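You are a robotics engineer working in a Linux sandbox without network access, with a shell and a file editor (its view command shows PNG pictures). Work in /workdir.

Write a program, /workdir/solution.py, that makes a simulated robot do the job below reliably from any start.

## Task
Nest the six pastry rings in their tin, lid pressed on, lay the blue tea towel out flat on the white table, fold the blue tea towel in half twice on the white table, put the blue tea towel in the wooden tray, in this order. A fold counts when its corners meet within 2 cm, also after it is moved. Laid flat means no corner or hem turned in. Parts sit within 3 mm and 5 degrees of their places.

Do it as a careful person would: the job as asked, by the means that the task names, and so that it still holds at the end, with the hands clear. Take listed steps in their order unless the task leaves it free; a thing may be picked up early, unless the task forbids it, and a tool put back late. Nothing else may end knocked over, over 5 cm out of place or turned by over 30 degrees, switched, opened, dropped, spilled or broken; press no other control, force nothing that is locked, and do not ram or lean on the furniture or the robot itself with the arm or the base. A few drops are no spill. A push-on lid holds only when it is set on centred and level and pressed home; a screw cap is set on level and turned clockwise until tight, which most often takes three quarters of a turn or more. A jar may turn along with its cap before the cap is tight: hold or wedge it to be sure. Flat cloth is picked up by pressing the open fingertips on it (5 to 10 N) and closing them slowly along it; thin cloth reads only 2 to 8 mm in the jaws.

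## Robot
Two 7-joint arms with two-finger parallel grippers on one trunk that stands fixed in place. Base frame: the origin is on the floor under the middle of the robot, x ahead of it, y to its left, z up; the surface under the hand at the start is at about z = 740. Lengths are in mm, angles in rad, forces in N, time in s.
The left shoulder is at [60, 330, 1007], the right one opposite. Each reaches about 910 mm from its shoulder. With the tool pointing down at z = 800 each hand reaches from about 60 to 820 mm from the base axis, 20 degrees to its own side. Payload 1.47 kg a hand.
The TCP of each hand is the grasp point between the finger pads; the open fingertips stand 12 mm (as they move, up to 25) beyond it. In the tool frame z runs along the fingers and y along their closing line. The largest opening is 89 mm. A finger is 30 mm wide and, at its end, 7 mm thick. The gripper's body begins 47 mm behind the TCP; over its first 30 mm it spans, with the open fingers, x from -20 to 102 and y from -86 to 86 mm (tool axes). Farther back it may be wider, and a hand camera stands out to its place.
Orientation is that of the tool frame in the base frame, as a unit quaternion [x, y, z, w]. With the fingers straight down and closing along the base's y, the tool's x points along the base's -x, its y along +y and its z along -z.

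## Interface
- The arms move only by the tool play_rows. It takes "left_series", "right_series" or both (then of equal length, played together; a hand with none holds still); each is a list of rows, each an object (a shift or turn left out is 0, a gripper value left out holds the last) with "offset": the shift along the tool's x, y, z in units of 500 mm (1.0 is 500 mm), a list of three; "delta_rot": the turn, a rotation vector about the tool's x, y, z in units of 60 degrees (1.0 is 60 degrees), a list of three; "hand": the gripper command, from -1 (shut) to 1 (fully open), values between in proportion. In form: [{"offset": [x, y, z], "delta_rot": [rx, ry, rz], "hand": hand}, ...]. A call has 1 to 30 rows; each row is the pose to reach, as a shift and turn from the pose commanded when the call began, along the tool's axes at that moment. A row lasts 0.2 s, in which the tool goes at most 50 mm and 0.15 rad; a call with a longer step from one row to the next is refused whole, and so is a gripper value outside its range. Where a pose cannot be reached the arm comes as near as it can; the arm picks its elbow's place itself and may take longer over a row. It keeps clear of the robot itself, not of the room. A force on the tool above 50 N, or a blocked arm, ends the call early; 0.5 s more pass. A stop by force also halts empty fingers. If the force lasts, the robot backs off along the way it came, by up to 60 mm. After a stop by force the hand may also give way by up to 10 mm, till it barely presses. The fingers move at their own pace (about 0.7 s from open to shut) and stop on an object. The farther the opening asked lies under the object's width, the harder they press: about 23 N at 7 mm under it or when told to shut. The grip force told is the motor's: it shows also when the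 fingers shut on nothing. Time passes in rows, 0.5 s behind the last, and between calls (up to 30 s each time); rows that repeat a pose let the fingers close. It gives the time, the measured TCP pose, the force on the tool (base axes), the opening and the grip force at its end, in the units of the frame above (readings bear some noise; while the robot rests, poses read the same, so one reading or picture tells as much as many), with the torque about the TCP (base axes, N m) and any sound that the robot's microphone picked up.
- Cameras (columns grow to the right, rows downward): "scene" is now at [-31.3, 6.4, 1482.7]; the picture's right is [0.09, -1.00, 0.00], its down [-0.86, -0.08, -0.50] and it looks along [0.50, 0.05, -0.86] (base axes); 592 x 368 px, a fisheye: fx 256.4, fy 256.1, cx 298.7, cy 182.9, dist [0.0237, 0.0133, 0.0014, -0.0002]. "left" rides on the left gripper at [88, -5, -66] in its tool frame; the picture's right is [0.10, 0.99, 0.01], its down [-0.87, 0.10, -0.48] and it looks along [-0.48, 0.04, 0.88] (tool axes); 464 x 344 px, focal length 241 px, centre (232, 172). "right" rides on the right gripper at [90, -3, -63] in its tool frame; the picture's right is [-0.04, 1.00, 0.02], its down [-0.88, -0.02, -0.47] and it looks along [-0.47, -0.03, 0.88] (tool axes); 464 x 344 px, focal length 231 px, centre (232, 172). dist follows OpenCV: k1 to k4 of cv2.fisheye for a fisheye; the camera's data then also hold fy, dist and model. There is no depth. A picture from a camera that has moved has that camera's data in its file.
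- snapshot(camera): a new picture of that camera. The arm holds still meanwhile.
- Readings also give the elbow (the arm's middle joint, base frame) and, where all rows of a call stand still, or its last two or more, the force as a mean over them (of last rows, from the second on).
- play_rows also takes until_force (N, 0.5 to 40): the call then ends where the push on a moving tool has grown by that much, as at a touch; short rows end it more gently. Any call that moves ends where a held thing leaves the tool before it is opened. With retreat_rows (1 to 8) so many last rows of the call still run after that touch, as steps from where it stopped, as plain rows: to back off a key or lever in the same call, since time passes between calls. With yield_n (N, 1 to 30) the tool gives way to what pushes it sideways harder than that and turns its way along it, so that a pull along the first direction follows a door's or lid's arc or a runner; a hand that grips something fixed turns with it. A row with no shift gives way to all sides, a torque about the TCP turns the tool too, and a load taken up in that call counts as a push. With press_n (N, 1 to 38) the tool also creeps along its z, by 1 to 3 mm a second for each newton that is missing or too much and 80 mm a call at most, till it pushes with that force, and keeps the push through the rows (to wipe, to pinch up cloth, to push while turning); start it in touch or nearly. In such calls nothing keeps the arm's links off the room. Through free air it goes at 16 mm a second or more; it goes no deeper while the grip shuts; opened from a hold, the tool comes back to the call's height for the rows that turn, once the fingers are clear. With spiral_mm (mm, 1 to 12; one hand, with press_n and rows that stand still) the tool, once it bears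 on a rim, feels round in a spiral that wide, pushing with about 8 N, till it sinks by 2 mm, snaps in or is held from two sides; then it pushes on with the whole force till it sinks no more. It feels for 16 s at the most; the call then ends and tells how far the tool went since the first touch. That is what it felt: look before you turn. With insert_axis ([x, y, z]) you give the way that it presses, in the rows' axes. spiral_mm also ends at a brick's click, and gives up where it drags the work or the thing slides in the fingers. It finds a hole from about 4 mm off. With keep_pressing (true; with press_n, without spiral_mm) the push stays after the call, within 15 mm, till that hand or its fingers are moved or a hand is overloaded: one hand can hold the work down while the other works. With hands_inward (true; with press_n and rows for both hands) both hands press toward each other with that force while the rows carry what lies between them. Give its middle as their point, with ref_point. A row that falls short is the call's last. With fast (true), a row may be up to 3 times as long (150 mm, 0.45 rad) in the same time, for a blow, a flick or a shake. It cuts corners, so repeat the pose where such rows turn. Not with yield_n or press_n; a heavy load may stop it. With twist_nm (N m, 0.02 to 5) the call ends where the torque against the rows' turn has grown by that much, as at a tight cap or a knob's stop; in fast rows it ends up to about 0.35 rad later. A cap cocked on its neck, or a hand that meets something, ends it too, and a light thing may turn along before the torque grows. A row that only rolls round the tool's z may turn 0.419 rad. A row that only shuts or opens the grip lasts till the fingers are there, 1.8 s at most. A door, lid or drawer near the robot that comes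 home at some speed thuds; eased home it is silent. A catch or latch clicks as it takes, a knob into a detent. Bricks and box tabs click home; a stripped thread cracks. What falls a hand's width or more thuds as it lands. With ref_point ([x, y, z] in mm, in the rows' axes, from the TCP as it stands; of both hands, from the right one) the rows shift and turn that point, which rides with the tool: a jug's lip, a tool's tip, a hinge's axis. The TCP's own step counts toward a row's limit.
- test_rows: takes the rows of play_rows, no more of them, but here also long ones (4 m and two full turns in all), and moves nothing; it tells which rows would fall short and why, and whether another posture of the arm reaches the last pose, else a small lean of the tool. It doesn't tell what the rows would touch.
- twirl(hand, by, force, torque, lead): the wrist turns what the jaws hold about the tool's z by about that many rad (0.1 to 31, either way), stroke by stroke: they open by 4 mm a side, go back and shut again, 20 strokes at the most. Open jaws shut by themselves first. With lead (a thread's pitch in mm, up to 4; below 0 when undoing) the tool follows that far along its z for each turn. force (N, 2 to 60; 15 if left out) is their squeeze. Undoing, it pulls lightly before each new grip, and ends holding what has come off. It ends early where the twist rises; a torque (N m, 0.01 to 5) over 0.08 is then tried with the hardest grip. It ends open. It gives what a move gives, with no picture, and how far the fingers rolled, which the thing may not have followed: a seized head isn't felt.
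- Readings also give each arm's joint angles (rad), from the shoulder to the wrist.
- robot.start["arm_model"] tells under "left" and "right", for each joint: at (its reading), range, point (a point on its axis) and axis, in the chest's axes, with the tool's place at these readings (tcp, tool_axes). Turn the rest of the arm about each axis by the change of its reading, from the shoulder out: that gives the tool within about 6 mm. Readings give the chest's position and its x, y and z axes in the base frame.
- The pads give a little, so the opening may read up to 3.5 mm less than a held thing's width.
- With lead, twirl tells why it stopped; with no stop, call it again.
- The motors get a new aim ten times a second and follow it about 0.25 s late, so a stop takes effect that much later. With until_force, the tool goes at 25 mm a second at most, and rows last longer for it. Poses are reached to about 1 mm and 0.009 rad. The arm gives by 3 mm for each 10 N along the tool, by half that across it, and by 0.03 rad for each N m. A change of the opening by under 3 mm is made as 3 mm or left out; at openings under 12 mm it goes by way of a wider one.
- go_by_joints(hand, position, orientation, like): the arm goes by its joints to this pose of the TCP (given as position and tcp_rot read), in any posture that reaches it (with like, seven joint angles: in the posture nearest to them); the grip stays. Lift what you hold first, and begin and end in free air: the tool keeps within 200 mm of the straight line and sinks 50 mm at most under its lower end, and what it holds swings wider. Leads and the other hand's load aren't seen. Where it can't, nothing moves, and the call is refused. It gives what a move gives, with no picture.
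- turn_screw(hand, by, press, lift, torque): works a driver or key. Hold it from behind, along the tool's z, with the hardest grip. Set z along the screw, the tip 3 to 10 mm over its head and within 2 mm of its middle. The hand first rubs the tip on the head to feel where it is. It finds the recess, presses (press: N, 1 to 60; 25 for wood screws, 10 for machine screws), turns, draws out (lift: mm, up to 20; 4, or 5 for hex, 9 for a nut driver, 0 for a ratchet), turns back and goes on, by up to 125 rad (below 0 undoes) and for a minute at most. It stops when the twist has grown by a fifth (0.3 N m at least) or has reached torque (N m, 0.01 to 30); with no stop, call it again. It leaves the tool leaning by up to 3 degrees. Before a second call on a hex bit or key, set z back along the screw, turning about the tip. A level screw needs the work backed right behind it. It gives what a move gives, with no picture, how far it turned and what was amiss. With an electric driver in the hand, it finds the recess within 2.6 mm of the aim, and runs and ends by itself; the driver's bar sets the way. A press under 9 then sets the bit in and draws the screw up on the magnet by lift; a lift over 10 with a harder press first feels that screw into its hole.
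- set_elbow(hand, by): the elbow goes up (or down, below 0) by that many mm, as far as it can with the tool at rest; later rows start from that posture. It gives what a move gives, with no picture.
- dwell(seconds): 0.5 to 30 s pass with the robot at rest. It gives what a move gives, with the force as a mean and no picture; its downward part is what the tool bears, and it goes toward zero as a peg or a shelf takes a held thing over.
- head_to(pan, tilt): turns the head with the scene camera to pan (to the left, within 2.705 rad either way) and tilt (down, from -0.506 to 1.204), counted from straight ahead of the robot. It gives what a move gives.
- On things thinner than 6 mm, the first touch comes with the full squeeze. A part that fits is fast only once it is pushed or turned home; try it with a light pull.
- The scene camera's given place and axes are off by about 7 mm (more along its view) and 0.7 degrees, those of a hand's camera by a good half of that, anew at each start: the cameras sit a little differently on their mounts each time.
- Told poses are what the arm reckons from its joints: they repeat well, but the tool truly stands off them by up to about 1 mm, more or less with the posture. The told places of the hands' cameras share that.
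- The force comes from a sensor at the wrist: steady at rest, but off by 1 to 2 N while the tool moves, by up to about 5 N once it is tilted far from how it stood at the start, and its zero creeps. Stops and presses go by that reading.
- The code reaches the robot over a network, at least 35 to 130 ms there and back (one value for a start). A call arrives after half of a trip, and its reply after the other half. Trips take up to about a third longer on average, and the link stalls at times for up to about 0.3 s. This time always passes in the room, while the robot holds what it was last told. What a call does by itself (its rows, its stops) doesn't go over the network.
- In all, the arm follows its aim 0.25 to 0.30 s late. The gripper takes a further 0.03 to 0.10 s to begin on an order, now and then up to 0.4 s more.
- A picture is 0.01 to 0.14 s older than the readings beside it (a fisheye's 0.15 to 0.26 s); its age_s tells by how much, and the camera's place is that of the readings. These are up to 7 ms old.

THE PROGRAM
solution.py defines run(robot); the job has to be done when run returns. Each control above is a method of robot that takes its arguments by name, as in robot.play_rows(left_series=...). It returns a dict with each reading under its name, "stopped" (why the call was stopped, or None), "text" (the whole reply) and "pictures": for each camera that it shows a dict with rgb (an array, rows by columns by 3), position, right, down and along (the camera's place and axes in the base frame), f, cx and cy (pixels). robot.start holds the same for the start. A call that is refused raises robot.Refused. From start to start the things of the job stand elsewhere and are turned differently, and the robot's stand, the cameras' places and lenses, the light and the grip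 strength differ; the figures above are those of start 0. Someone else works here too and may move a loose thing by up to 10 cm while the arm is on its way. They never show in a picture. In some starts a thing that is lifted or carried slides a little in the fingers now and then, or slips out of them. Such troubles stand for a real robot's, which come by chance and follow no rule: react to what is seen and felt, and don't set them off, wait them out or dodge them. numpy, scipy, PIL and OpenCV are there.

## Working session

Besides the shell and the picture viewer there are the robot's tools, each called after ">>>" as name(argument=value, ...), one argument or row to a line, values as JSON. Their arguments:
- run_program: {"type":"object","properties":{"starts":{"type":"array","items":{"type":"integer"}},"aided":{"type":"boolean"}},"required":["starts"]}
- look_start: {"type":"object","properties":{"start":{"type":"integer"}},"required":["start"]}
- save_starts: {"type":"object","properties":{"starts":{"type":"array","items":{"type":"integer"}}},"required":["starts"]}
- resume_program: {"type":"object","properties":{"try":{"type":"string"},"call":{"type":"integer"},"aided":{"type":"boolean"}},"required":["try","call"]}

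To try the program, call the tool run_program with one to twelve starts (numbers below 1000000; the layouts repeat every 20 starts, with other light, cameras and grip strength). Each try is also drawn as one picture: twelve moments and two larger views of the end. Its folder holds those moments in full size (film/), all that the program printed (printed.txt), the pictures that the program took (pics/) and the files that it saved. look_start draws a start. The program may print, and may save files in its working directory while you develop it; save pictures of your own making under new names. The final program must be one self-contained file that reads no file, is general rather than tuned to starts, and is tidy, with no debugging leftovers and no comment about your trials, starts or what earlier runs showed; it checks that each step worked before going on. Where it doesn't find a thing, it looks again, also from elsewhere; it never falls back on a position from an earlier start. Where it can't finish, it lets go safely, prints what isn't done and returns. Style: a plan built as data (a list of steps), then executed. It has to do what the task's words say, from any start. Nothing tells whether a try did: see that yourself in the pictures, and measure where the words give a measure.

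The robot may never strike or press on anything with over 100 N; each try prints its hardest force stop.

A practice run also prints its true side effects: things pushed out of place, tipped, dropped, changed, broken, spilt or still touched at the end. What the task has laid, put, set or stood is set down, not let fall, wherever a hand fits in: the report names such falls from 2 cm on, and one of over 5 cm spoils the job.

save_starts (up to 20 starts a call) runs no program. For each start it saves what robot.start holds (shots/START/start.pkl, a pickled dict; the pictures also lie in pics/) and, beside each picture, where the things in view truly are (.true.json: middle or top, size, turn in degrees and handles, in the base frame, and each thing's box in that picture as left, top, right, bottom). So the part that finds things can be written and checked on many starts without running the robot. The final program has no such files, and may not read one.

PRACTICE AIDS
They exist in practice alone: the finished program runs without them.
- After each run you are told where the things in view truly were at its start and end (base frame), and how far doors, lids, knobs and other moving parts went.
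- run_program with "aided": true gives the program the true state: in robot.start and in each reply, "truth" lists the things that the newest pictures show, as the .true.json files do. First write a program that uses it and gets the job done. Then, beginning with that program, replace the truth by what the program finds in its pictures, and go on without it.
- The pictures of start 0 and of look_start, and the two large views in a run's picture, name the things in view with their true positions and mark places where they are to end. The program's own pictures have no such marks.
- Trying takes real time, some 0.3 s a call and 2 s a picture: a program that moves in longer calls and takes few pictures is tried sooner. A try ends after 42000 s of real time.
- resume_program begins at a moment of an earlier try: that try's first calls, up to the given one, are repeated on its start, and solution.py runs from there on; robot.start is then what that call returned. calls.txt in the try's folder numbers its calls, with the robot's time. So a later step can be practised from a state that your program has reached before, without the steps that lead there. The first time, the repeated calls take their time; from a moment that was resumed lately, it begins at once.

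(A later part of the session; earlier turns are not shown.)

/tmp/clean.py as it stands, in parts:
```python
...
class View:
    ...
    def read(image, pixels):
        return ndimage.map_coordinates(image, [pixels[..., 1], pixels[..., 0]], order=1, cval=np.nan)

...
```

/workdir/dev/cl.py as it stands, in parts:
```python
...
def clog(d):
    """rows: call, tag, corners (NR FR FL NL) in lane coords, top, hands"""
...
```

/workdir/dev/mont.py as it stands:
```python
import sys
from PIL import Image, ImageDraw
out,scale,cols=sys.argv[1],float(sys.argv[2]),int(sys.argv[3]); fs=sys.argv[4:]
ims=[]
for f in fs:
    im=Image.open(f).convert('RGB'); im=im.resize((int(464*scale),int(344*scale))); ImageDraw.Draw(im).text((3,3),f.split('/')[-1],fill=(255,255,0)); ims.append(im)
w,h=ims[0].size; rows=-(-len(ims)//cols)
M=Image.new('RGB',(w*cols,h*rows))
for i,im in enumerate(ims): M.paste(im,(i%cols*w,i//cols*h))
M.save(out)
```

View /workdir/runs/128_start213/film.png

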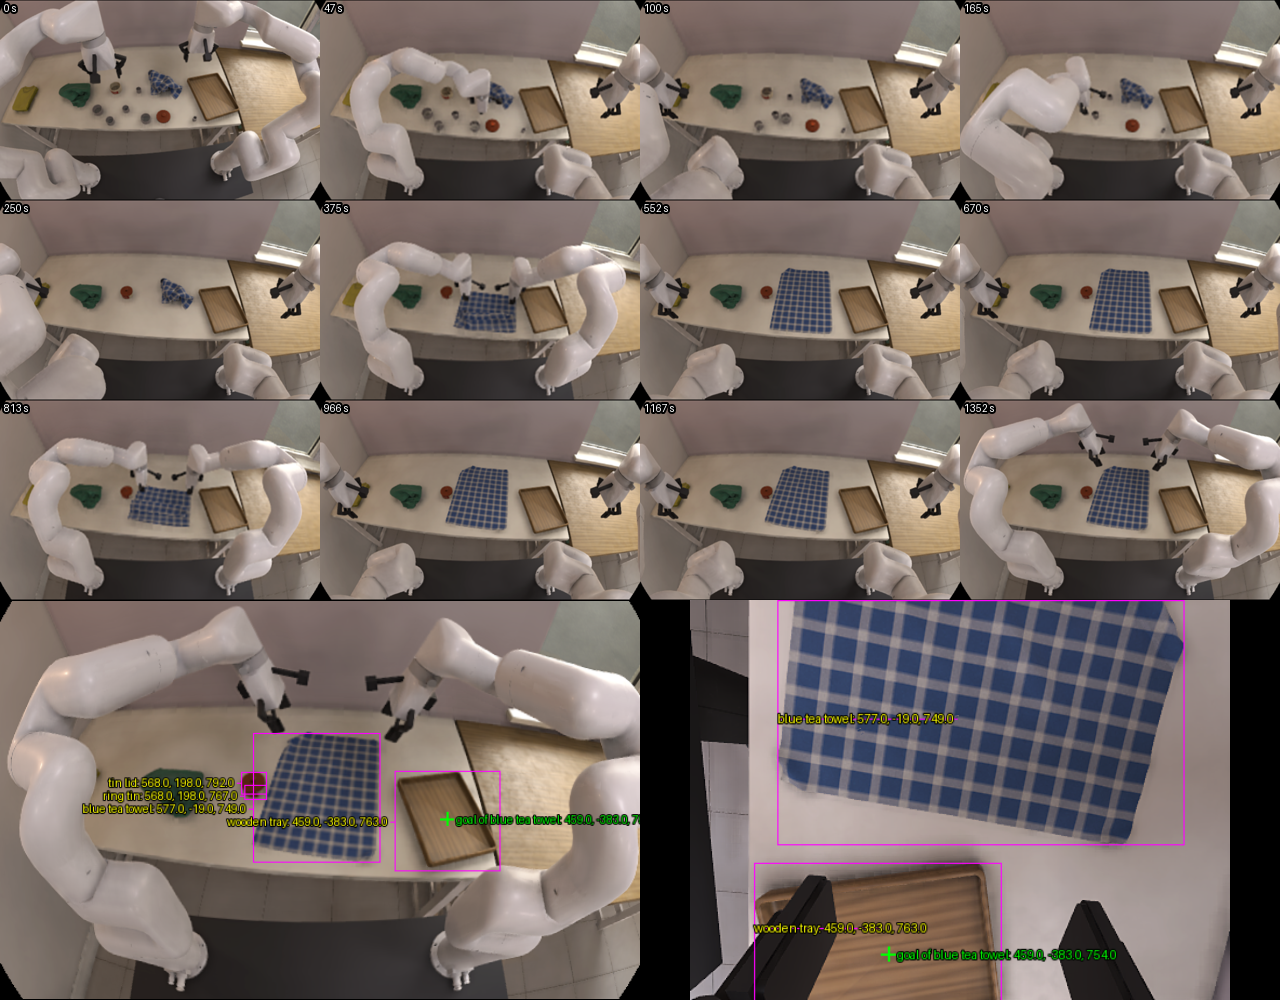

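```bash
cd /workdir; ls runs/128_start213/pics | grep png | tr '\n' ' ' | cut -c1-4000; echo; cat dev/mm.sh; cat dev/pm.py | head -30
```

```text
000_left.png 000_right.png 000_scene.png 006_scene.png 007_scene.png 009_right.png 012_left.png 013_right.png 015_left.png 016_right.png 018_left.png 019_right.png 022_left.png 023_right.png 025_left.png 026_right.png 028_left.png 030_right.png 032_left.png 033_right.png 044_left.png 046_left.png 048_left.png 056_left.png 062_left.png 064_left.png 073_left.png 076_left.png 078_left.png 082_left.png 083_right.png 085_left.png 087_right.png 089_left.png 090_right.png 092_left.png 093_right.png 096_left.png 097_right.png 099_left.png 100_right.png 104_left.png 111_left.png 117_left.png 120_left.png 127_left.png 132_left.png 135_left.png 142_left.png 147_left.png 149_left.png 156_left.png 162_left.png 164_left.png 171_left.png 177_left.png 179_left.png 186_left.png 196_scene.png 198_right.png 200_right.png 209_left.png 215_left.png 218_left.png 226_scene.png 231_right.png 233_right.png 243_scene.png 248_scene.png 254_left.png 255_right.png 261_left.png 262_right.png 268_left.png 269_right.png 283_left.png 284_right.png 289_left.png 290_right.png 295_left.png 296_right.png 298_scene.png 300_left.png 301_right.png 317_left.png 318_right.png 324_left.png 325_right.png 339_left.png 340_right.png 345_left.png 346_right.png 350_left.png 351_right.png 353_scene.png 356_left.png 357_right.png 373_left.png 374_right.png 379_left.png 380_right.png 387_left.png 388_right.png 400_left.png 401_right.png 407_left.png 408_right.png 414_left.png 415_right.png 418_scene.png 422_left.png 423_right.png 439_left.png 440_right.png 446_left.png 447_right.png 460_left.png 461_right.png 465_left.png 466_right.png 469_scene.png 472_left.png 473_right.png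 486_left.png 487_right.png 494_left.png 495_right.png 501_left.png 502_right.png 515_left.png 516_right.png 520_left.png 521_right.png 524_scene.png 527_left.png 528_right.png 540_left.png 541_right.png 549_left.png 550_right.png 562_left.png 563_right.png 567_left.png 568_right.png 570_scene.png 574_left.png 575_right.png 590_left.png 591_right.png 598_left.png 599_right.png 611_left.png 612_right.png 617_left.png 618_right.png 622_scene.png 626_left.png 627_right.png 639_left.png 640_right.png 647_left.png 648_right.png 661_left.png 662_right.png 667_left.png 668_right.png 672_scene.png 675_left.png 676_right.png 691_left.png 692_right.png 698_left.png 699_right.png 712_left.png 713_right.png 718_left.png 719_right.png 723_scene.png 725_left.png 726_right.png 738_left.png 739_right.png 746_left.png 747_right.png 761_left.png 762_right.png 766_left.png 767_right.png 

#!/bin/bash
# mm.sh run_start scale cols 012L 013R ...
r=$1; sc=$2; co=$3; shift 3; P=runs/${r%_*}_start${r#*_}/pics; fs=""
for a in "$@"; do fs="$fs $P/$(echo $a | sed 's/L$/_left/; s/R$/_right/; s/S$/_scene/').png"; done
python dev/mont.py view/m.png $sc $co $fs
import sys, cv2, numpy as np, pickle
# usage: pm.py out scale cols pkl-files...
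out,sc,cols=sys.argv[1],float(sys.argv[2]),int(sys.argv[3])
ims=[]
for f in sys.argv[4:]:
    im=pickle.load(open(f,'rb'))['pic']['rgb'][:,:,::-1]; im=cv2.resize(im,None,fx=sc,fy=sc,interpolation=cv2.INTER_CUBIC if sc>1 else cv2.INTER_AREA)
    cv2.putText(im,f.split('/')[-1][5:-4],(4,14),0,0.45,(0,255,255),1); ims.append(im)
H=max(i.shape[0] for i in ims);W=max(i.shape[1] for i in ims)
ims=[cv2.copyMakeBorder(i,0,H-i.shape[0],0,W-i.shape[1],0) for i in ims]
while len(ims)%cols: ims.append(np.zeros_like(ims[0]))
cv2.imwrite(out,np.vstack([np.hstack(ims[j:j+cols]) for j in range(0,len(ims),cols)]))
```

```bash
cd /workdir && bash dev/mm.sh 128_213 1 4 254L 261L 268L 283L 289L 295L 317L 324L 339L 373L 379L 387L
```

```text
(no output)
```

View /workdir/view/m.png

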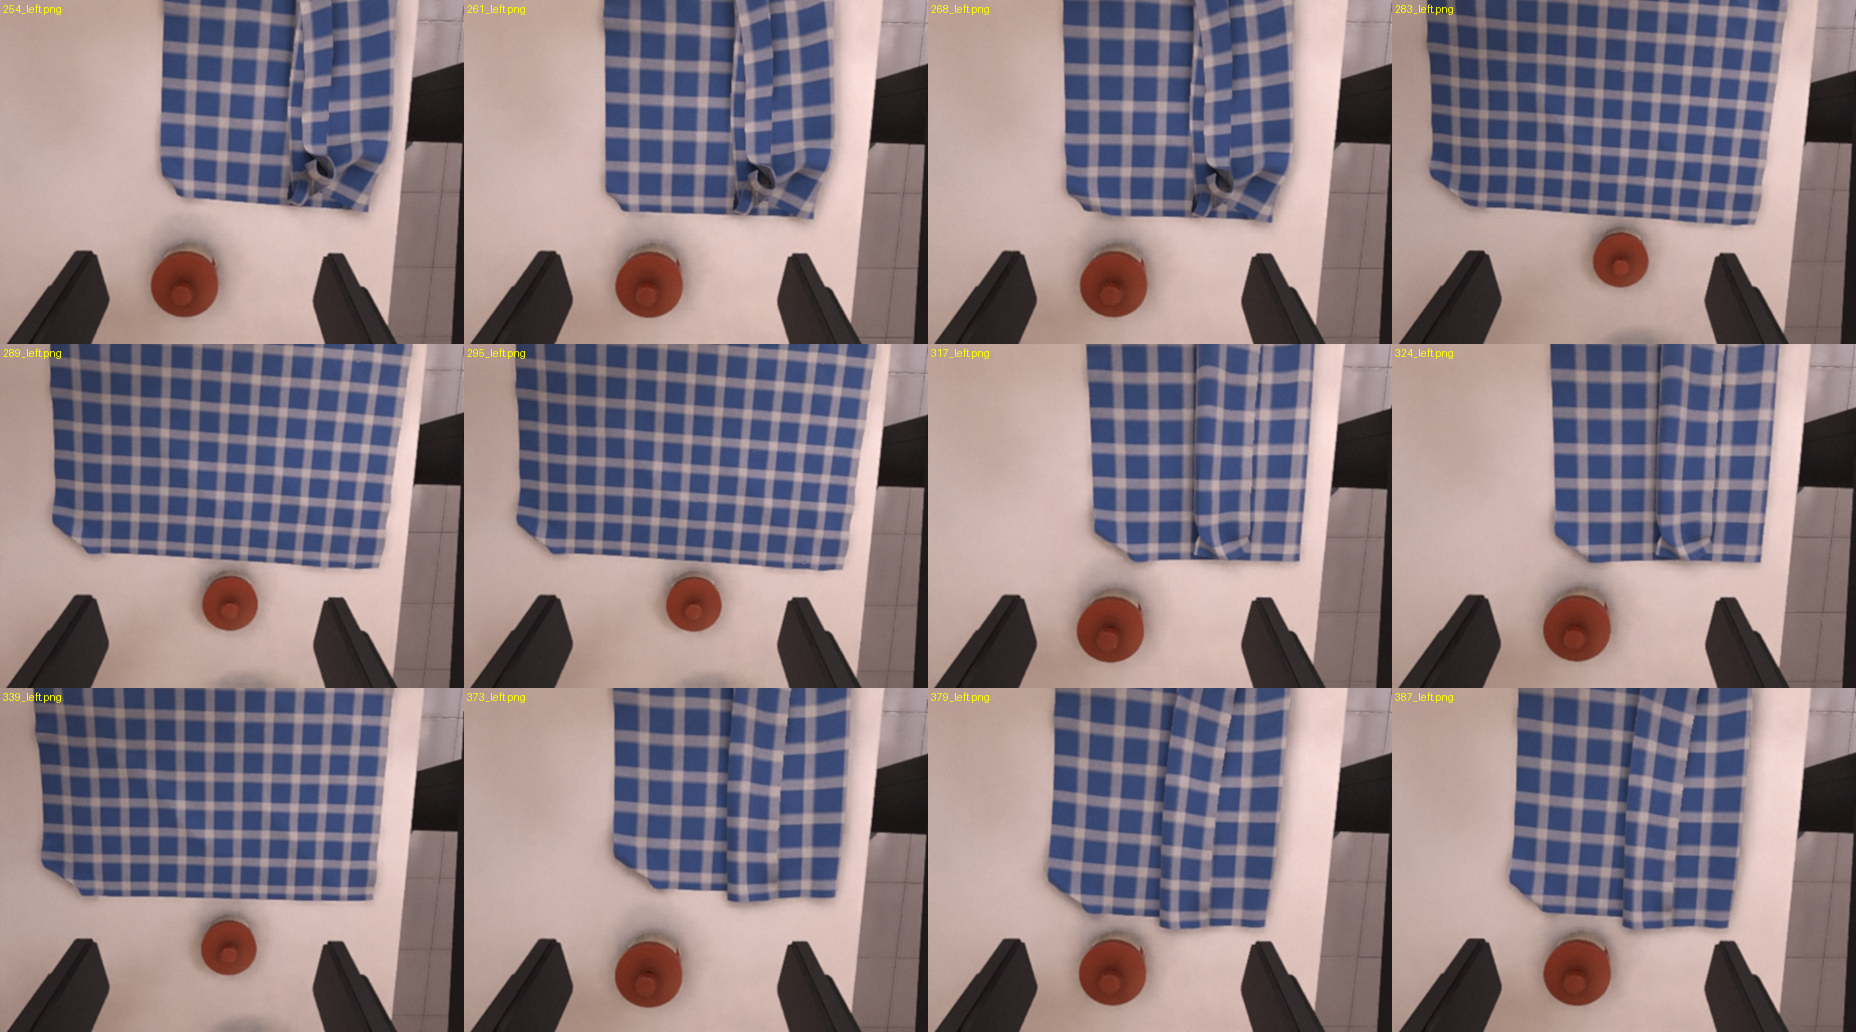

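```bash
cd /workdir && ls runs/128_start221/pics | grep png | head -70 | tr '\n' ' '; sed -n 40,90p runs/128_start221/calls.txt | tr '\n' ';'; ls runs/128_start221/ runs/128_start221/film
```

```text
000_left.png 000_right.png 000_scene.png 006_scene.png 007_scene.png 009_right.png 012_left.png 013_right.png 015_left.png 016_right.png 018_left.png 019_right.png 022_left.png 023_right.png 025_left.png 026_right.png 028_left.png 029_right.png 032_left.png 033_right.png 046_left.png 048_left.png 051_left.png 059_left.png 063_left.png 065_left.png 068_left.png 070_left.png 077_left.png 078_right.png 080_left.png 081_right.png 083_left.png 084_right.png 087_left.png 088_right.png 090_left.png 091_right.png 093_left.png 094_right.png 098_left.png 100_left.png 105_left.png 106_right.png 108_left.png 109_right.png 112_left.png 113_right.png 115_left.png 116_right.png 118_left.png 119_right.png 122_left.png 123_right.png 127_left.png 129_left.png 134_left.png 135_right.png 137_left.png 138_right.png 141_left.png 142_right.png 145_left.png 146_right.png 148_left.png 149_right.png 151_left.png 152_right.png 157_left.png 159_left.png 40 60.9 s snapshot;41 66.8 s play_rows;42 66.8 s snapshot;43 68.4 s play_rows;44 70.0 s play_rows;45 71.5 s play_rows;46 72.7 s play_rows;47 78.6 s play_rows;48 78.6 s snapshot;49 79.6 s play_rows;50 80.0 s play_rows;51 81.2 s play_rows;52 81.2 s snapshot;53 82.9 s play_rows;54 82.9 s snapshot;55 84.9 s play_rows;56 84.9 s snapshot;57 87.1 s play_rows;58 87.1 s snapshot;59 90.4 s play_rows;60 94.2 s go_by_joints;61 95.1 s set_elbow;62 98.1 s play_rows;63 98.1 s snapshot;64 98.2 s snapshot;65 99.8 s play_rows;66 99.8 s snapshot;67 99.9 s snapshot;68 102.2 s play_rows;69 102.3 s snapshot;70 102.3 s snapshot;71 104.7 s play_rows;72 104.7 s snapshot;73 104.8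 s snapshot;74 106.3 s play_rows;75 106.4 s snapshot;76 106.4 s snapshot;77 108.8 s play_rows;78 108.8 s snapshot;79 108.9 s snapshot;80 119.2 s play_rows;81 121.0 s play_rows;82 121.1 s snapshot;83 123.1 s play_rows;84 123.2 s snapshot;85 126.5 s play_rows;86 127.4 s set_elbow;87 130.4 s play_rows;88 130.4 s snapshot;89 130.5 s snapshot;90 132.8 s play_rows;runs/128_start221/:
calls.txt
film
film.png
pics
printed.txt
solution.py

runs/128_start221/film:
00_0s.png
01_15s.png
02_59s.png
03_85s.png
04_119s.png
05_152s.png
06_229s.png
07_293s.png
08_372s.png
09_466s.png
10_652s.png
11_761s.png
```

View /workdir/runs/128_start221/film.png

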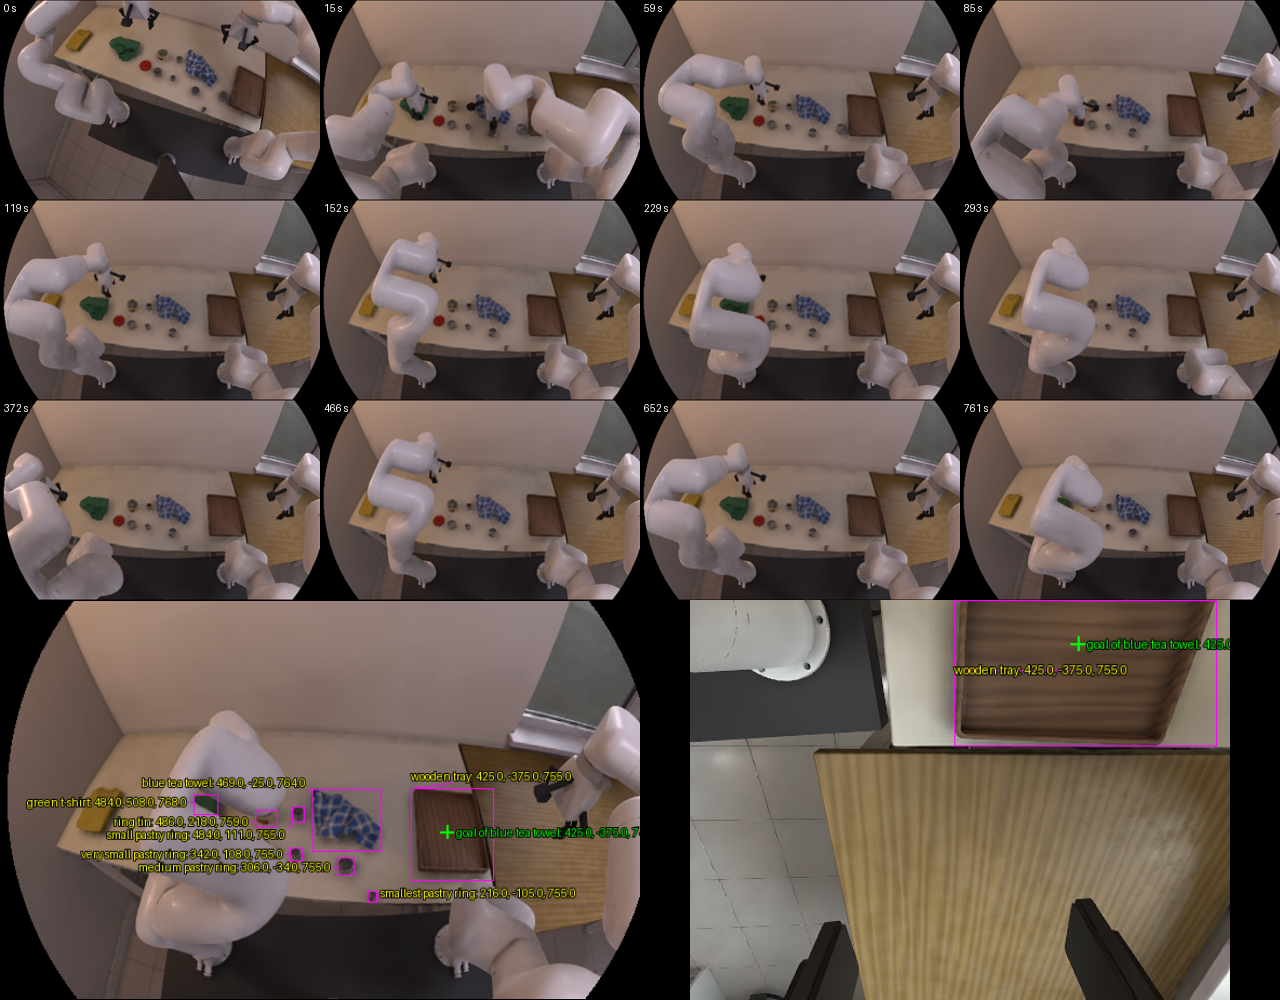

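```bash
cd /workdir && bash dev/mm.sh 128_221 1.3 3 048L 059L 063L 065L 068L 070L; cat src/30_circles.py
```

```text
# ---------------------------------------------------------------- round things in pictures

DIRECTIONS = heading(np.linspace(0, 2 * np.pi, 144, endpoint=False))
OFFSETS = np.linspace(-8, 8, 161)


@dataclass(eq=False)
class Part:
    """A ring, the tin or the lid, as a picture shows it; the radius tells which."""
    centre: np.ndarray
    radius: float
    score: float


def edge_field(light, seen):
    """Edges as complex numbers: twice the angle of their normal, and a strength up to 1."""
    along_rows, along_columns = np.gradient(light)
    slope = along_rows + 1j * along_columns
    grain = 2.5 * np.median(np.abs(slope[seen])) if seen.any() else 1.0
    return (slope ** 2 / (np.abs(slope) ** 2 + grain ** 2 + 1e-9) * seen).astype(np.complex64)


def circle_scores(view, grid, z, radii):
    """For each radius, a map of how well the picture's edges follow a level circle there."""
    colours, seen = view.sample(at(grid.xy, z))
    pixel = (view.position[2] - z) / view.picture["f"]
    edges = edge_field(ndimage.gaussian_filter(brightness(colours), 0.6 * pixel / grid.cell), seen)
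    half = int(max(radii) / grid.cell) + 6
    span = np.arange(-half, half + 1) * grid.cell
    offset = span[:, None] + 1j * span[None, :]
    scores = []
    for radius in radii:
        weight = np.exp(-0.5 * ((np.abs(offset) - radius) / np.hypot(0.5, 0.6 * pixel)) ** 2)
        kernel = (weight / weight.sum() * np.exp(-2j * np.angle(offset))).astype(np.complex64)
        scores.append(signal.fftconvolve(edges, kernel, mode="same").real)
    return np.array(scores)


def tube_scores(view, grid, foot, top, radii):
    """Like circle_scores, for an upright tube: its rim and its foot both count."""
    radii = np.asarray(radii)
    rims = circle_scores(view, grid, top, radii - WALL / 2)
    feet = circle_scores(view, grid, foot, radii - 0.75 * WALL)
    return rims + 0.6 * ndimage.maximum_filter(feet, (1, 3, 3))


def radial_rise(view, image, centre, radius, z):
    """How an image rises outward across a circle, from -1 to 1, by direction and by offset."""
    points = centre + DIRECTIONS[:, None] * (radius + OFFSETS)[:, None]
    values, seen = view.sample(at(points, z), image)
    rise = ndimage.gaussian_filter(values, (1.5, 2.5), order=(0, 1), mode=("wrap", "nearest")) * seen
    near = np.abs(rise[:, np.abs(OFFSETS) < 5])
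    return np.clip(rise / (near.max(axis=1, keepdims=True) + 3 * np.median(near) + 1e-9), -1, 1)


def trace_circle(strength, centre, edges=(0.0,), reach=3.0):
    """The centre at which circles at these offsets gather the most strength, and their mean strength."""
    best = np.zeros(2)
    for span in (reach, reach / 8):
        shifts = Grid.around(best, span, span / 10).xy.reshape(-1, 2)
        offsets = (shifts @ DIRECTIONS.T)[:, None] + np.array(edges)[:, None]
        columns = np.rint(np.interp(offsets, OFFSETS, np.arange(len(OFFSETS)))).astype(int)
        scores = strength[np.arange(len(DIRECTIONS)), columns].mean(axis=(1, 2))
        best = shifts[scores.argmax()]
    return centre + best, float(scores.max())


def trace_ring(view, centre, radius, top, reach=1.5):
    rise = radial_rise(view, brightness(view.rgb), centre, radius, top)
    return trace_circle(np.abs(rise) ** 0.7, centre, (0.0, -WALL), reach)


def hollow_darkness(view, ring, z):
    """How clearly the table shows dark through a ring: between its near rim and its far foot."""
    near_side = DIRECTIONS @ (ring.centre - view.position[:2]) < 0
    rise = radial_rise(view, brightness(view.rgb), ring.centre, ring.radius - WALL, z + RING_HEIGHT * near_side[:, None])
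    return trace_circle(rise, ring.centre, reach=1.5)[1]


def trace_tin(view, centre, z, reach=3.0):
    """The tin by its rim, which is brighter than the hollow it surrounds."""
    rise = radial_rise(view, brightness(view.rgb), centre, TIN_RADIUS - WALL, z + TIN_HEIGHT)
    return max((trace_circle(rise, centre, (edge,), reach) for edge in np.linspace(-1.2, 0.3, 6)), key=lambda fit: fit[1])


def trace_nested(view, centre, radius, floor):
    """The innermost ring in the tin, by its bluish top and by its wall against the dark floor."""
    logs = np.log(view.rgb + 25)
    steel = logs[..., 2] - 0.5 * logs[..., 0]
    far_side = DIRECTIONS @ unit(centre - view.position[:2]) > 0.2
    for reach in (min(6.0, TIN_RADIUS - WALL - radius), 1.5):
        inner, outer = (radial_rise(view, steel, centre, edge, floor + RING_HEIGHT) for edge in (radius - WALL, radius))
        foot = radial_rise(view, brightness(view.rgb), centre, radius - WALL, floor) * far_side[:, None]
        centre, score = trace_circle(np.minimum(inner, -outer) / 2 + (inner - outer) / 4 + foot, centre, reach=reach)
    return centre, score


def find_lid(view, grid, z):
    """The red lid, lying at the height z, by its outline."""
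    red, _ = view.tints()
    redness, seen = view.sample(at(grid.xy, z + LID_HEIGHT / 2), red)
    depth = ndimage.distance_transform_edt(np.pad((redness > 0.35) & seen, 1))[1:-1, 1:-1] * grid.cell
    centre, score = grid.place(np.unravel_index(depth.argmax(), depth.shape)), 0.0
    if depth.max() > 0.7 * LID_RADIUS:
        far_side = DIRECTIONS @ (centre - view.position[:2]) + LID_RADIUS > 0
        for reach in (5.0, 2.0):
            rise = radial_rise(view, -red, centre, LID_RADIUS, z + LID_HEIGHT * far_side[:, None])
            centre, score = trace_circle(rise, centre, reach=reach)
    return Part(centre, LID_RADIUS, 2 * score)


def find_tubes(view, grid, foot, top, radii):
    scores = tube_scores(view, grid, foot, top, radii)
    best = ndimage.maximum_filter(scores, (1, int(31 / grid.cell), int(31 / grid.cell)))
    peaks = np.argwhere((scores > 0.5) & (scores == best) & (scores > best.max(axis=0) - 0.25))
    return [Part(grid.place(index), radii[size], float(scores[size][tuple(index)])) for size, *index in peaks]


def find_toppled(views, places, z, radius):
    """Of these places, the one that looks most like a ring lying on its side; and the yaw of its axis."""
    arch = radius * (heading(np.linspace(0, np.pi, 7)) + (0, 1))
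    points = np.array([[(along, *point) for along in (-out, out) for point in arch] for out in (RING_HEIGHT / 2, 7)])
    ways = np.stack([np.cross(points[0] - (0, 0, radius), (1, 0, 0)) / radius, np.tile((1, 0, 0), (2 * len(arch), 1))])
    yaws = np.arange(0, np.pi, np.pi / 16)
    scores, looks = np.zeros((len(yaws), len(places), 2)), np.full((len(places), 1), 0.3)
    for view in views:
        edges = edge_field(ndimage.gaussian_filter(brightness(view.rgb), 1.0), view.usable > 0)
        seen = view.sample(at(places[None], z))[1][0] & (np.linalg.norm(places - view.position[:2], axis=1) < 240)
        looks[seen] += 1
        for score, yaw in zip(scores, yaws):
            pixels, onward = (view.project(at(places[seen], z)[:, None, None] + model @ turn([0, 0, -yaw]))
                              for model in (points, points + ways))
            found = ndimage.map_coordinates(edges, (pixels[..., 1], pixels[..., 0]), order=0)
            score[seen] -= (found * np.exp(-2j * np.angle((onward - pixels) @ (1j, 1)))).real.mean(axis=-1)
    scores = (scores / looks).min(axis=-1)
    yaw, place = np.unravel_index(scores.argmax(), scores.shape)
    return Part(places[place], radius, float(scores.max())), yaws[yaw]


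def distinct(parts):
    """Of sightings that overlap, the clearest."""
    kept = []
    for part in sorted(parts, key=lambda part: -part.score):
        if all(distance(part.centre, other.centre) > 0.8 * (part.radius + other.radius) for other in kept):
            kept.append(part)
    return kept


def spot_parts(view, grid, z):
    """The steel rings, the cream tin and the red lid that stand on this patch of the table."""
    red, blue = view.tints()

    def off_colour(part, top, expected):
        band = at(part.centre + (part.radius - np.arange(0.5, 6))[:, None, None] * DIRECTIONS, top)
        return max(distance([view.sample(band, image)[0].mean() for image in (red, blue)], expected) - 0.08, 0)

    rings = find_tubes(view, grid, z, z + RING_HEIGHT, RING_RADII)
    tins = find_tubes(view, grid, z + TIN_FLOOR, z + TIN_HEIGHT, [TIN_RADIUS])
    for ring in rings:
        ring.centre, rim = trace_ring(view, ring.centre, ring.radius, z + RING_HEIGHT)
        ring.score += rim + hollow_darkness(view, ring, z) - 0.9 - 2.5 * off_colour(ring, z + RING_HEIGHT, (-0.02, 0.02))
    for tin in tins:
        tin.centre, rim = trace_tin(view, trace_tin(view, tin.centre, z, 7.0)[0], z)
        tin.score += rim - 4 * off_colour(tin, z + TIN_HEIGHT, (0.04, -0.12))
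    return distinct([part for part in rings + tins + [find_lid(view, grid, z)] if part.score > 0.6])
```

View /workdir/view/m.png

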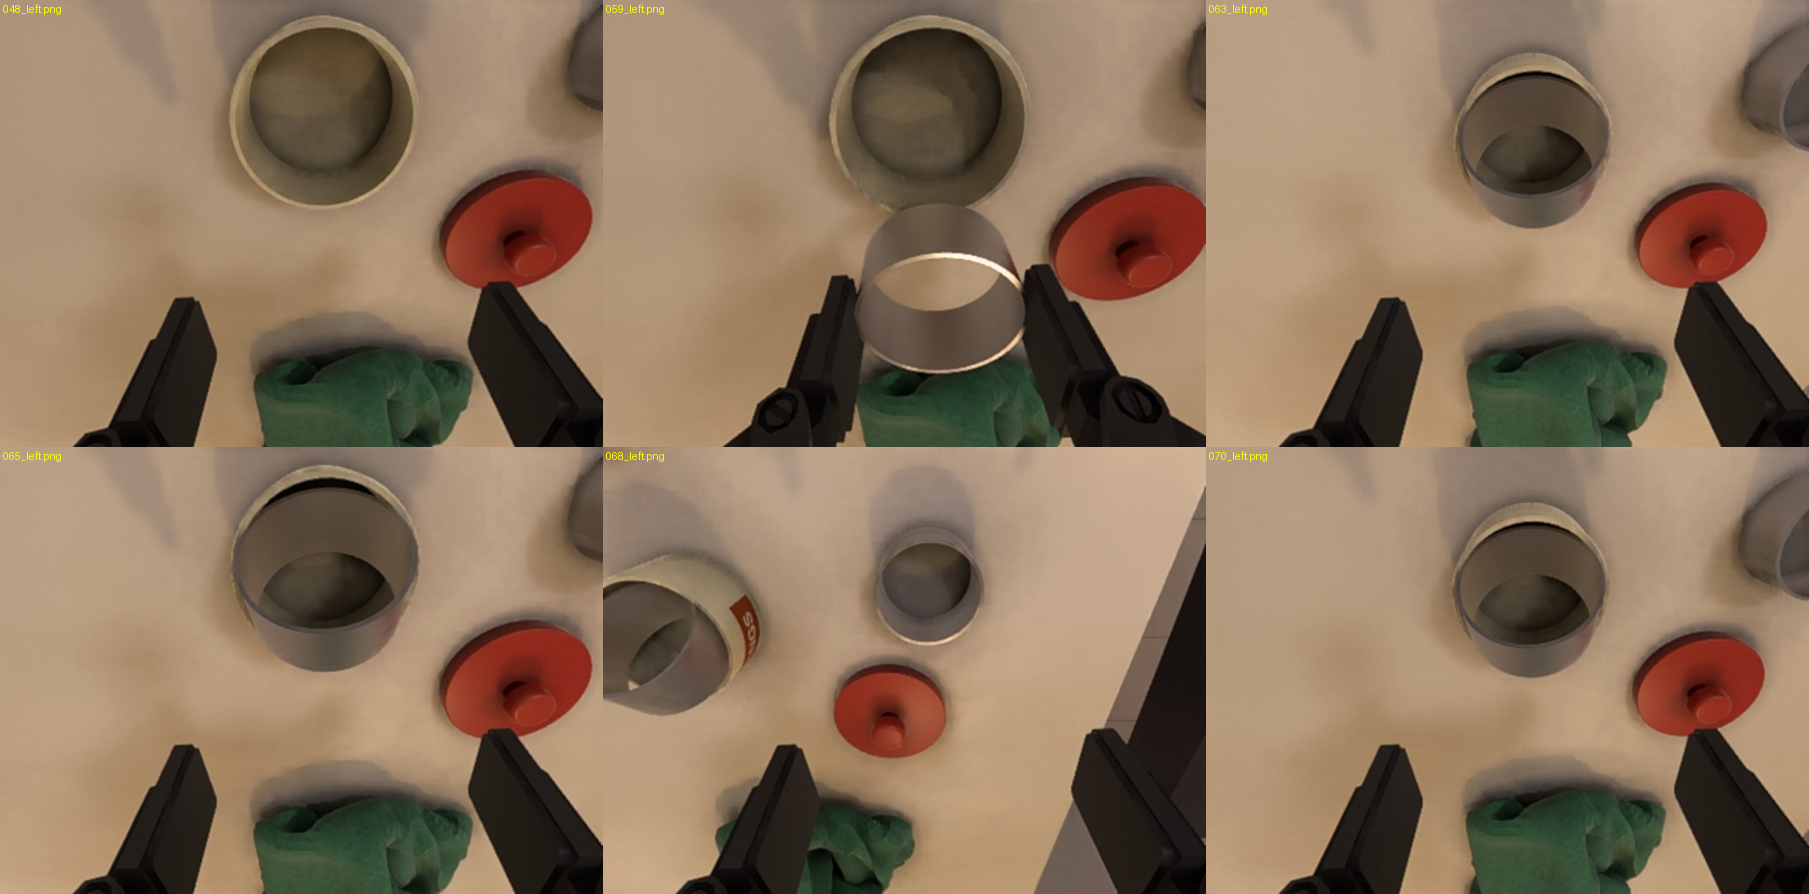

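```bash
cd /workdir && for s in 214 217 219; do echo $s; ls runs/128_start$s/pics | grep png | sort -n | tail -42 | sed 's/_left.png/L/; s/_right.png/R/; s/_scene.png/S/' | tr '\n' ' '; echo; done
```

```text
214
321L 322R 329L 330R 343L 344R 349L 350R 361L 362R 364L 365R 367L 368R 379L 380R 382L 383R 388L 389R 408L 409R 411L 412R 425L 426R 428L 429R 438L 439R 441L 442R 446S 448R 457R 489S 491R 493S 495R 504R 507S 509R 
217
264S 269S 275L 276R 283L 284R 297L 298R 304L 305R 316L 317R 319L 320R 322L 323R 334L 335R 337L 338R 343L 344R 362L 363R 365L 366R 378L 379R 381L 382R 390L 391R 394S 396R 405R 435S 437R 439S 441R 450R 453S 455R 
219
328L 329R 337L 338R 352L 353R 358L 359R 371L 372R 374L 375R 377L 378R 389L 390R 392L 393R 398L 399R 420L 421R 423L 424R 436L 437R 439L 440R 448L 449R 451L 452R 456S 458R 467R 503S 505R 507S 509R 518R 521S 523R 
```

```bash
cd /workdir && python dev/mont.py view/m.png 0.85 5 $(for a in 214:367_left 214:368_right 214:425_left 214:442_right 214:509_right 217:322_left 217:323_right 217:378_left 217:391_right 217:455_right 219:377_left 219:378_right 219:436_left 219:452_right 219:523_right; do echo runs/128_start${a%:*}/pics/${a#*:}.png; done)
```

```text
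(no output)
```

View /workdir/view/m.png

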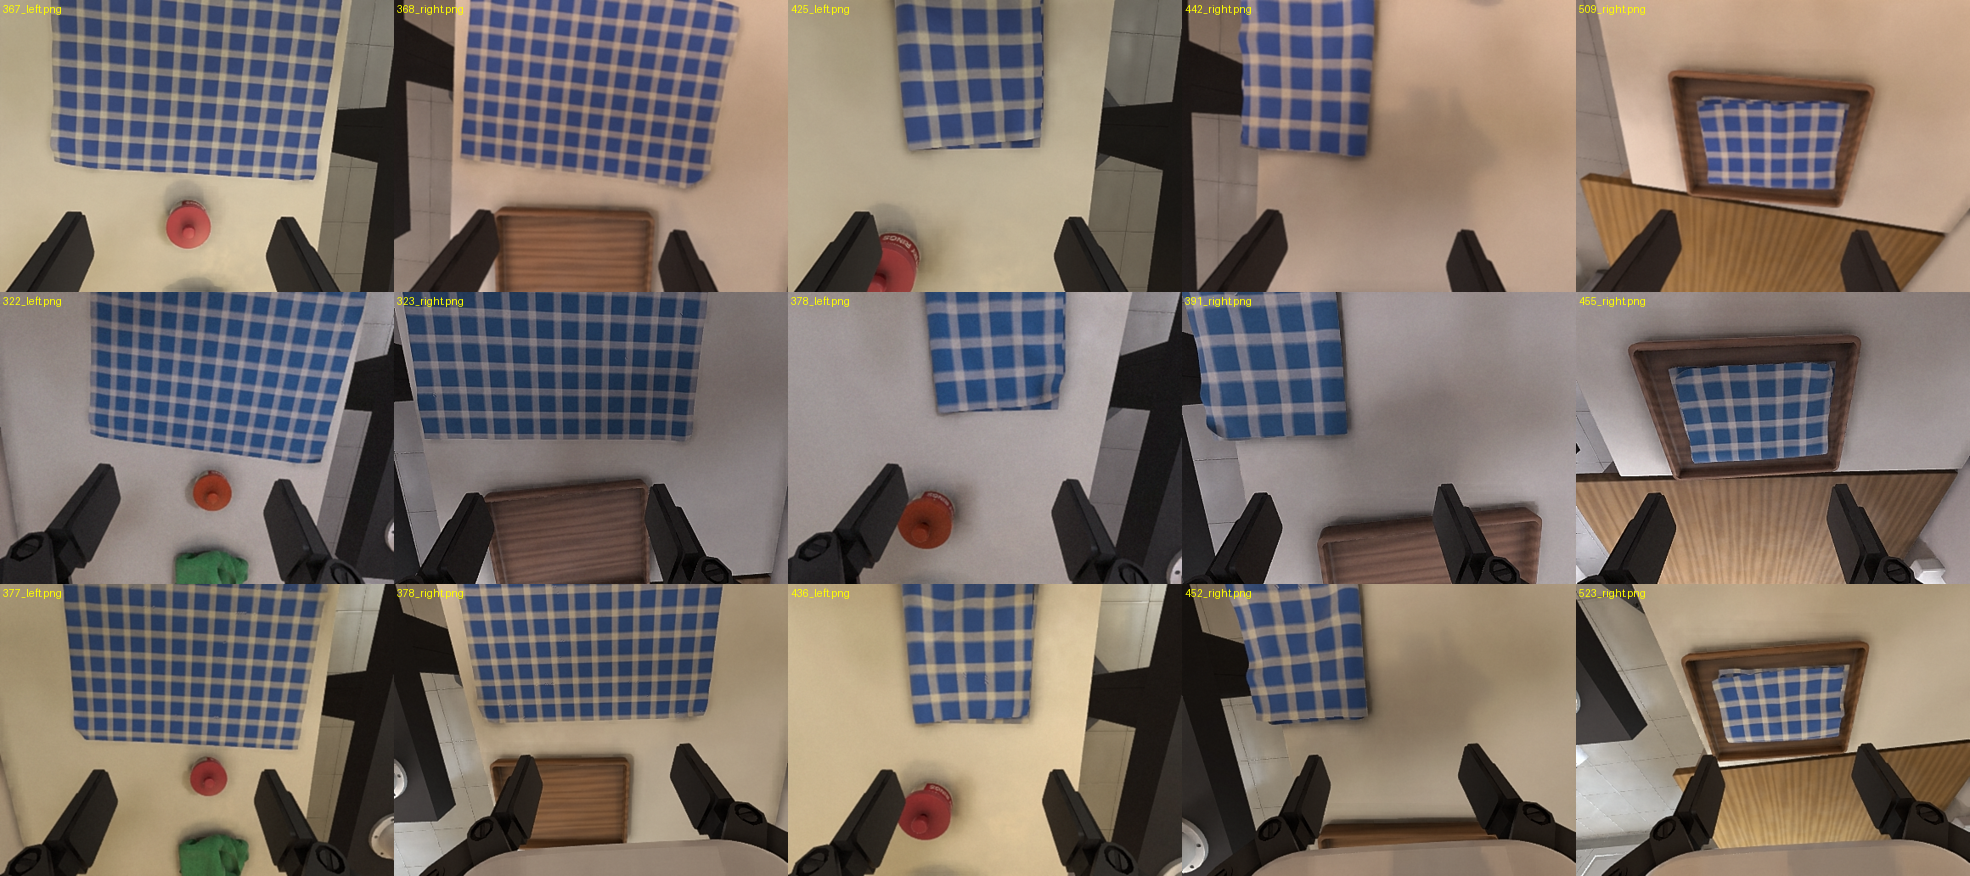

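```bash
cd /workdir && ls dev | tr '\n' ' '; echo; grep -n "press_n=" dev/*.py | grep -v solution | sed 's/:.*press_n=/ /' | cut -c1-40 | tr '\n' ';'; cat dev/cl.py; ls *.md notes* 2>/dev/null
```

```text
base0.py base1.py cache_114_start200.pkl cache_114_start201.pkl cache_114_start202.pkl cache_114_start203.pkl cache_114_start204.pkl cache_114_start205.pkl cache_114_start206.pkl cache_114_start207.pkl cache_114_start208.pkl cache_114_start209.pkl cache_114_start210.pkl cache_114_start211.pkl cl.py common.py crop.py ed.py geo.py hv.py lanes.py lay.py lay2.py lg.py lg.sh lim.py mk.sh mkres.sh mkx.sh mm.sh mont.py mos.py overview.py par.py pinches.py pm.py rl.py sheets.pkl solution_114.py solution_128.py states114.py t1.py t10.py t11.py t11b.py t12.py t2.py t20.py t21.py t22.py t23.py t24.py t25.py t26.py t27.py t28.py t29.py t3.py t30.py t31.py t32.py t33.py t34.py t35.py t36.py t37.py t38.py t39.py t4.py t40.py t41.py t42.py t43.py t44.py t45.py t46.py t47.py t48.py t49.py t5.py t50.py t51.py t52.py t53.py t54.py t55.py t6.py t60.py t61.py t62.py t63.py t64.py t65.py t66.py t67.py t7.py t70.py t71.py t72.py t73.py t74.py t75.py t76.py t77.py t78.py t79.py t8.py t80.py t81.py t9.py t_cal.py t_cal2.py t_coarse.py t_mount.py tc.pkl top.py tv.py ua.py unused.py v.py v25.sh x1.py x10.py x11.py x11h.py x12.py x13.py x13h.py x14.py x15.py x15h.py x16.py x17.py x18.py x19.py x2.py x3.py x4.py x5.py x5h.py x6.py x7.py x8.py x9.py x_base.py y1.py y2.py y3.py y4.py y5.py y6.py y7.py y8.py y_base.py yr.py z1.py z10.py z11.py z12.py z13.py z14.py z15.py z16.py z17.py z18.py z19.py z2.py z20.py z21.py z22.py z23.py z24.py z25.py z26.py z27.py z28.py z29.py z3.py z30.py z31.py z32.py z33.py z34.py z35.py z36.py z4.py z40.py z5.py z6.py z7.py z8.py z9.py z_arch.py z_base.py 
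dev/x1.py press);dev/x11.py press); g.aim[h]=path[-1]; g.;dev/x11h.py press); g.aim[h]=path[-1]; g;dev/x13h.py press);dev/x15h.py press); g.follow(h,0); log(';dev/x15h.py press); g.aim[h]=path[-1]; g;dev/x18.py press); g.follow(h,0);dev/x2.py press);dev/x3.py press);dev/x4.py press);dev/x4.py 7);dev/x5h.py press);dev/x6.py 10); towel('pressed');dev/x6.py press);dev/x6.py 5);dev/x7.py 8);dev/z1.py force);dev/z11.py 8); rig.shift(HANDS,z=100,ste;dev/z12.py 5); print([rig.force(h) for h;dev/z12.py 5);dev/z16.py 3); rig.shift(['right'],z=60);dev/z21.py 4.5); print(dg(rep('in12',('l;dev/z21.py 4.5); print(dg(rep('in24',('l;dev/z21.py 6); print(dg(rep('out',('left;dev/z22.py 5); print(dg(rep('b10')));dev/z22.py 5); print(dg(rep('b%d'%k)));dev/z23.py 6); hands.carry(pad(55));dev/z24.py 10); hands.carry(pad(45));dev/z27.py 6,keep_pressing=True);dev/z29.py 4); rig.shift(['right'],z=70);dev/z3.py 7);dev/z31.py 4.5); st('c'); print(rig.now[;dev/z5.py 7);dev/z9.py 3);dev/z_arch.py 7);import re,ast,os
exec(open('/workdir/dev/common.py').read())
def rundir(k): return 'runs/%s_start%s'%tuple(k.split('_')) if not k.startswith('runs') else k
def state(d):
    S=[l for l in open(d+'/log.txt') if l.startswith('STATE')]
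    s=ast.literal_eval(S[0].split(' ',2)[2]); tab=Frame(np.array(s['table'][0]),s['table'][1])
    left=tab.local(np.array(s['tin']))[1]-LID_RADIUS; right=tab.local(Frame(np.array(s['tray'][0]),s['tray'][1]).place(rectangle(TRAY_SIZE)))[:,1].max()
    return s,tab,Frame(tab.place((0,max((left+right)/2,left-220))),tab.yaw)
def clog(d):
    """rows: call, tag, corners (NR FR FL NL) in lane coords, top, hands"""
    s,tab,lane=state(d); R=[]; order=[0,1,2,3]
    for l in open(d+'/corners.txt'):
        n,tag,c,top,h=ast.literal_eval(l); c=np.array(c); c=np.c_[lane.local(c),c[:,2]-s['z']]; h=np.array(h); h=np.c_[lane.local(h),h[:,2]-s['z'],h[:,3]]
        if np.sort(cdist(c,c).ravel())[4]>290 and c[:,2].max()<40:
            k=np.argsort(c[:,0]); near=k[:2][np.argsort(c[k[:2],1])]; far=k[2:][np.argsort(c[k[2:],1])]; order=[near[0],far[0],far[1],near[1]]
        R.append((n,tag,c[order],top-s['z'],h))
    return R
f=lambda v:'(%d,%d|%d)'%tuple(np.round(v[:3]))
if __name__=='__main__' and len(sys.argv)>1 and sys.argv[0].endswith('cl.py'):
    for a in sys.argv[1:]:
        k,n0,n1=a.split(':'); print(k); last=None
        for n,tag,c,top,h in clog(rundir(k)):
            if int(n0)<=n<=int(n1) and (last is None or np.abs(c-last).max()>1.6):
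                print(n,tag[:7],*map(f,c),'g%d'%cdist(c,c).max() if cdist(c,c).max()<99 else ''); last=c
```

```bash
cd /workdir && cat > dev/t90.py <<'EOF'
import glob,sys
exec(open('/workdir/dev/cl.py').read())
for d in sorted(glob.glob('runs/*_start*')):
    if int(d[5:8])<int(sys.argv[1]) or not os.path.exists(d+'/corners.txt'): continue
    try: R=clog(d)
    except Exception as e: continue
    out=[];last=None
    for i,r in enumerate(R):
        if r[1]=='sheet' and np.sort(cdist(r[2],r[2]).ravel())[4]>270 and (i==0 or R[i-1][1]!='sheet'):
            out.append('%d:%s'%(r[0],','.join('%d'%z for z in r[2][:,2].round())))
    if out: print(d[5:8],d[14:],' '.join(out[:9]))
EOF
python dev/t90.py 108
```

```text
108 130 298:1,6,1,9 304:1,6,1,9 392:12,9,1,3 398:6,4,4,1 404:6,4,4,1 427:1,1,14,8 434:1,1,14,7 445:1,1,16,6
108 131 596:1,4,24,1 602:1,4,24,1
108 132 308:5,0,0,0 314:5,0,2,1 330:6,0,2,1
108 133 258:0,0,8,0 264:0,0,9,0 275:0,0,11,0
108 135 338:1,13,21,6 344:1,11,21,4 355:1,8,16,4
108 136 323:0,0,0,0 329:0,0,0,0 340:0,0,0,0 347:0,0,0,0
108 137 219:1,7,1,5 225:1,7,1,4 236:1,5,1,4
108 138 219:2,2,1,9 225:3,2,1,9 236:3,1,1,8 243:3,1,1,8
108 140 329:1,1,13,5 335:1,1,13,5 346:1,1,8,5 353:1,1,10,5
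108 141 260:1,7,3,4 266:3,8,1,5 277:3,8,1,5
108 148 248:1,4,1,5 254:1,3,1,5 265:1,1,1,5
109 141 2:3,8,1,5 13:3,6,1,5
110 139 237:1,1,1,6 243:1,1,1,6 254:1,1,1,6 262:1,1,1,6 269:1,1,1,6
110 142 461:4,6,4,1 467:3,6,5,1 478:3,5,3,1
110 143 238:1,1,1,1 244:1,1,1,1 255:1,1,1,1 262:1,1,1,1
110 144 282:1,1,1,1 288:2,1,1,1 299:2,1,1,1
110 145 245:1,1,1,5 251:1,1,1,4 262:1,1,1,4
110 146 326:12,8,13,1 332:11,9,11,1 343:9,11,2,1 359:9,11,2,1 385:1,1,12,1 392:1,1,12,1 403:4,1,11,1 410:4,1,11,1
110 147 300:3,18,1,12 306:4,18,1,12 317:3,19,1,10 324:4,18,1,10
110 149 308:1,5,1,1 314:1,5,1,1 325:1,2,1,1 332:1,2,1,1
110 151 250:0,9,0,7 256:0,7,0,7 267:0,0,4,6 276:0,0,4,6
110 154 375:1,1,1,1 381:1,1,1,1 392:1,1,1,1
110 155 234:1,1,1,10 240:1,1,1,11 251:1,1,1,10
110 161 291:0,7,0,11 297:0,6,0,17 308:0,5,0,6
111 150 320:0,0,17,0 326:0,0,15,0 337:0,0,10,0
111 153 227:1,5,1,1 233:1,3,1,1 244:1,1,1,1 251:1,2,1,1
111 158 212:2,0,0,1 218:3,0,0,1 229:4,0,0,1 236:4,0,0,1 243:4,0,0,1
111 159 266:1,1,1,1 272:1,1,1,1 283:1,1,1,1 290:1,1,1,1 297:1,1,1,1
111 160 229:1,1,1,5 235:1,1,1,4 246:1,1,1,4 253:1,1,1,4 260:1,1,1,4
111 164 282:1,12,1,17 289:1,11,1,13 300:1,10,1,13
111 167 248:2,1,1,1 254:3,1,1,1 265:3,1,1,1
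111 169 318:0,0,0,11 324:0,0,0,9 335:0,0,0,8
111 171 213:1,1,1,1 219:1,1,1,1 230:1,1,1,1
111 175 267:9,0,0,0 273:10,0,0,0 284:10,0,0,0 292:10,0,0,0 299:9,0,0,0
111 181 251:1,4,1,1 257:1,4,1,1 268:1,2,1,1
116 203 2:13,1,13,4
117 203 2:13,1,13,4
118 203 2:13,1,13,4
119 203 2:13,1,13,4
120 203 2:13,1,13,4
121 203 2:13,1,13,4 50:13,17,19,6 56:13,16,19,5
122 203 2:13,1,13,4 14:13,1,14,5 25:13,1,13,5 48:7,19,1,1 60:7,20,1,1 66:7,20,1,1 89:10,6,22,7 102:10,1,14,7 108:10,1,14,5
125 203 29:13,2,9,3 35:13,1,9,3 46:13,1,10,3 54:13,1,7,3 63:13,1,7,3 116:13,1,9,2 122:13,1,9,1 133:13,1,9,2 140:13,1,9,1
126 203 22:13,1,9,4 33:13,1,8,4 39:13,1,9,3 50:11,1,5,3 99:12,1,8,5 111:12,1,5,6 117:12,1,6,5 128:9,1,4,5 136:9,1,5,5
127 206 22:12,7,1,1 33:12,10,1,1 39:11,10,1,1 50:12,4,1,1 57:11,4,1,1 105:12,28,1,1 116:12,30,1,1 122:12,4,1,1 133:9,7,1,1
```

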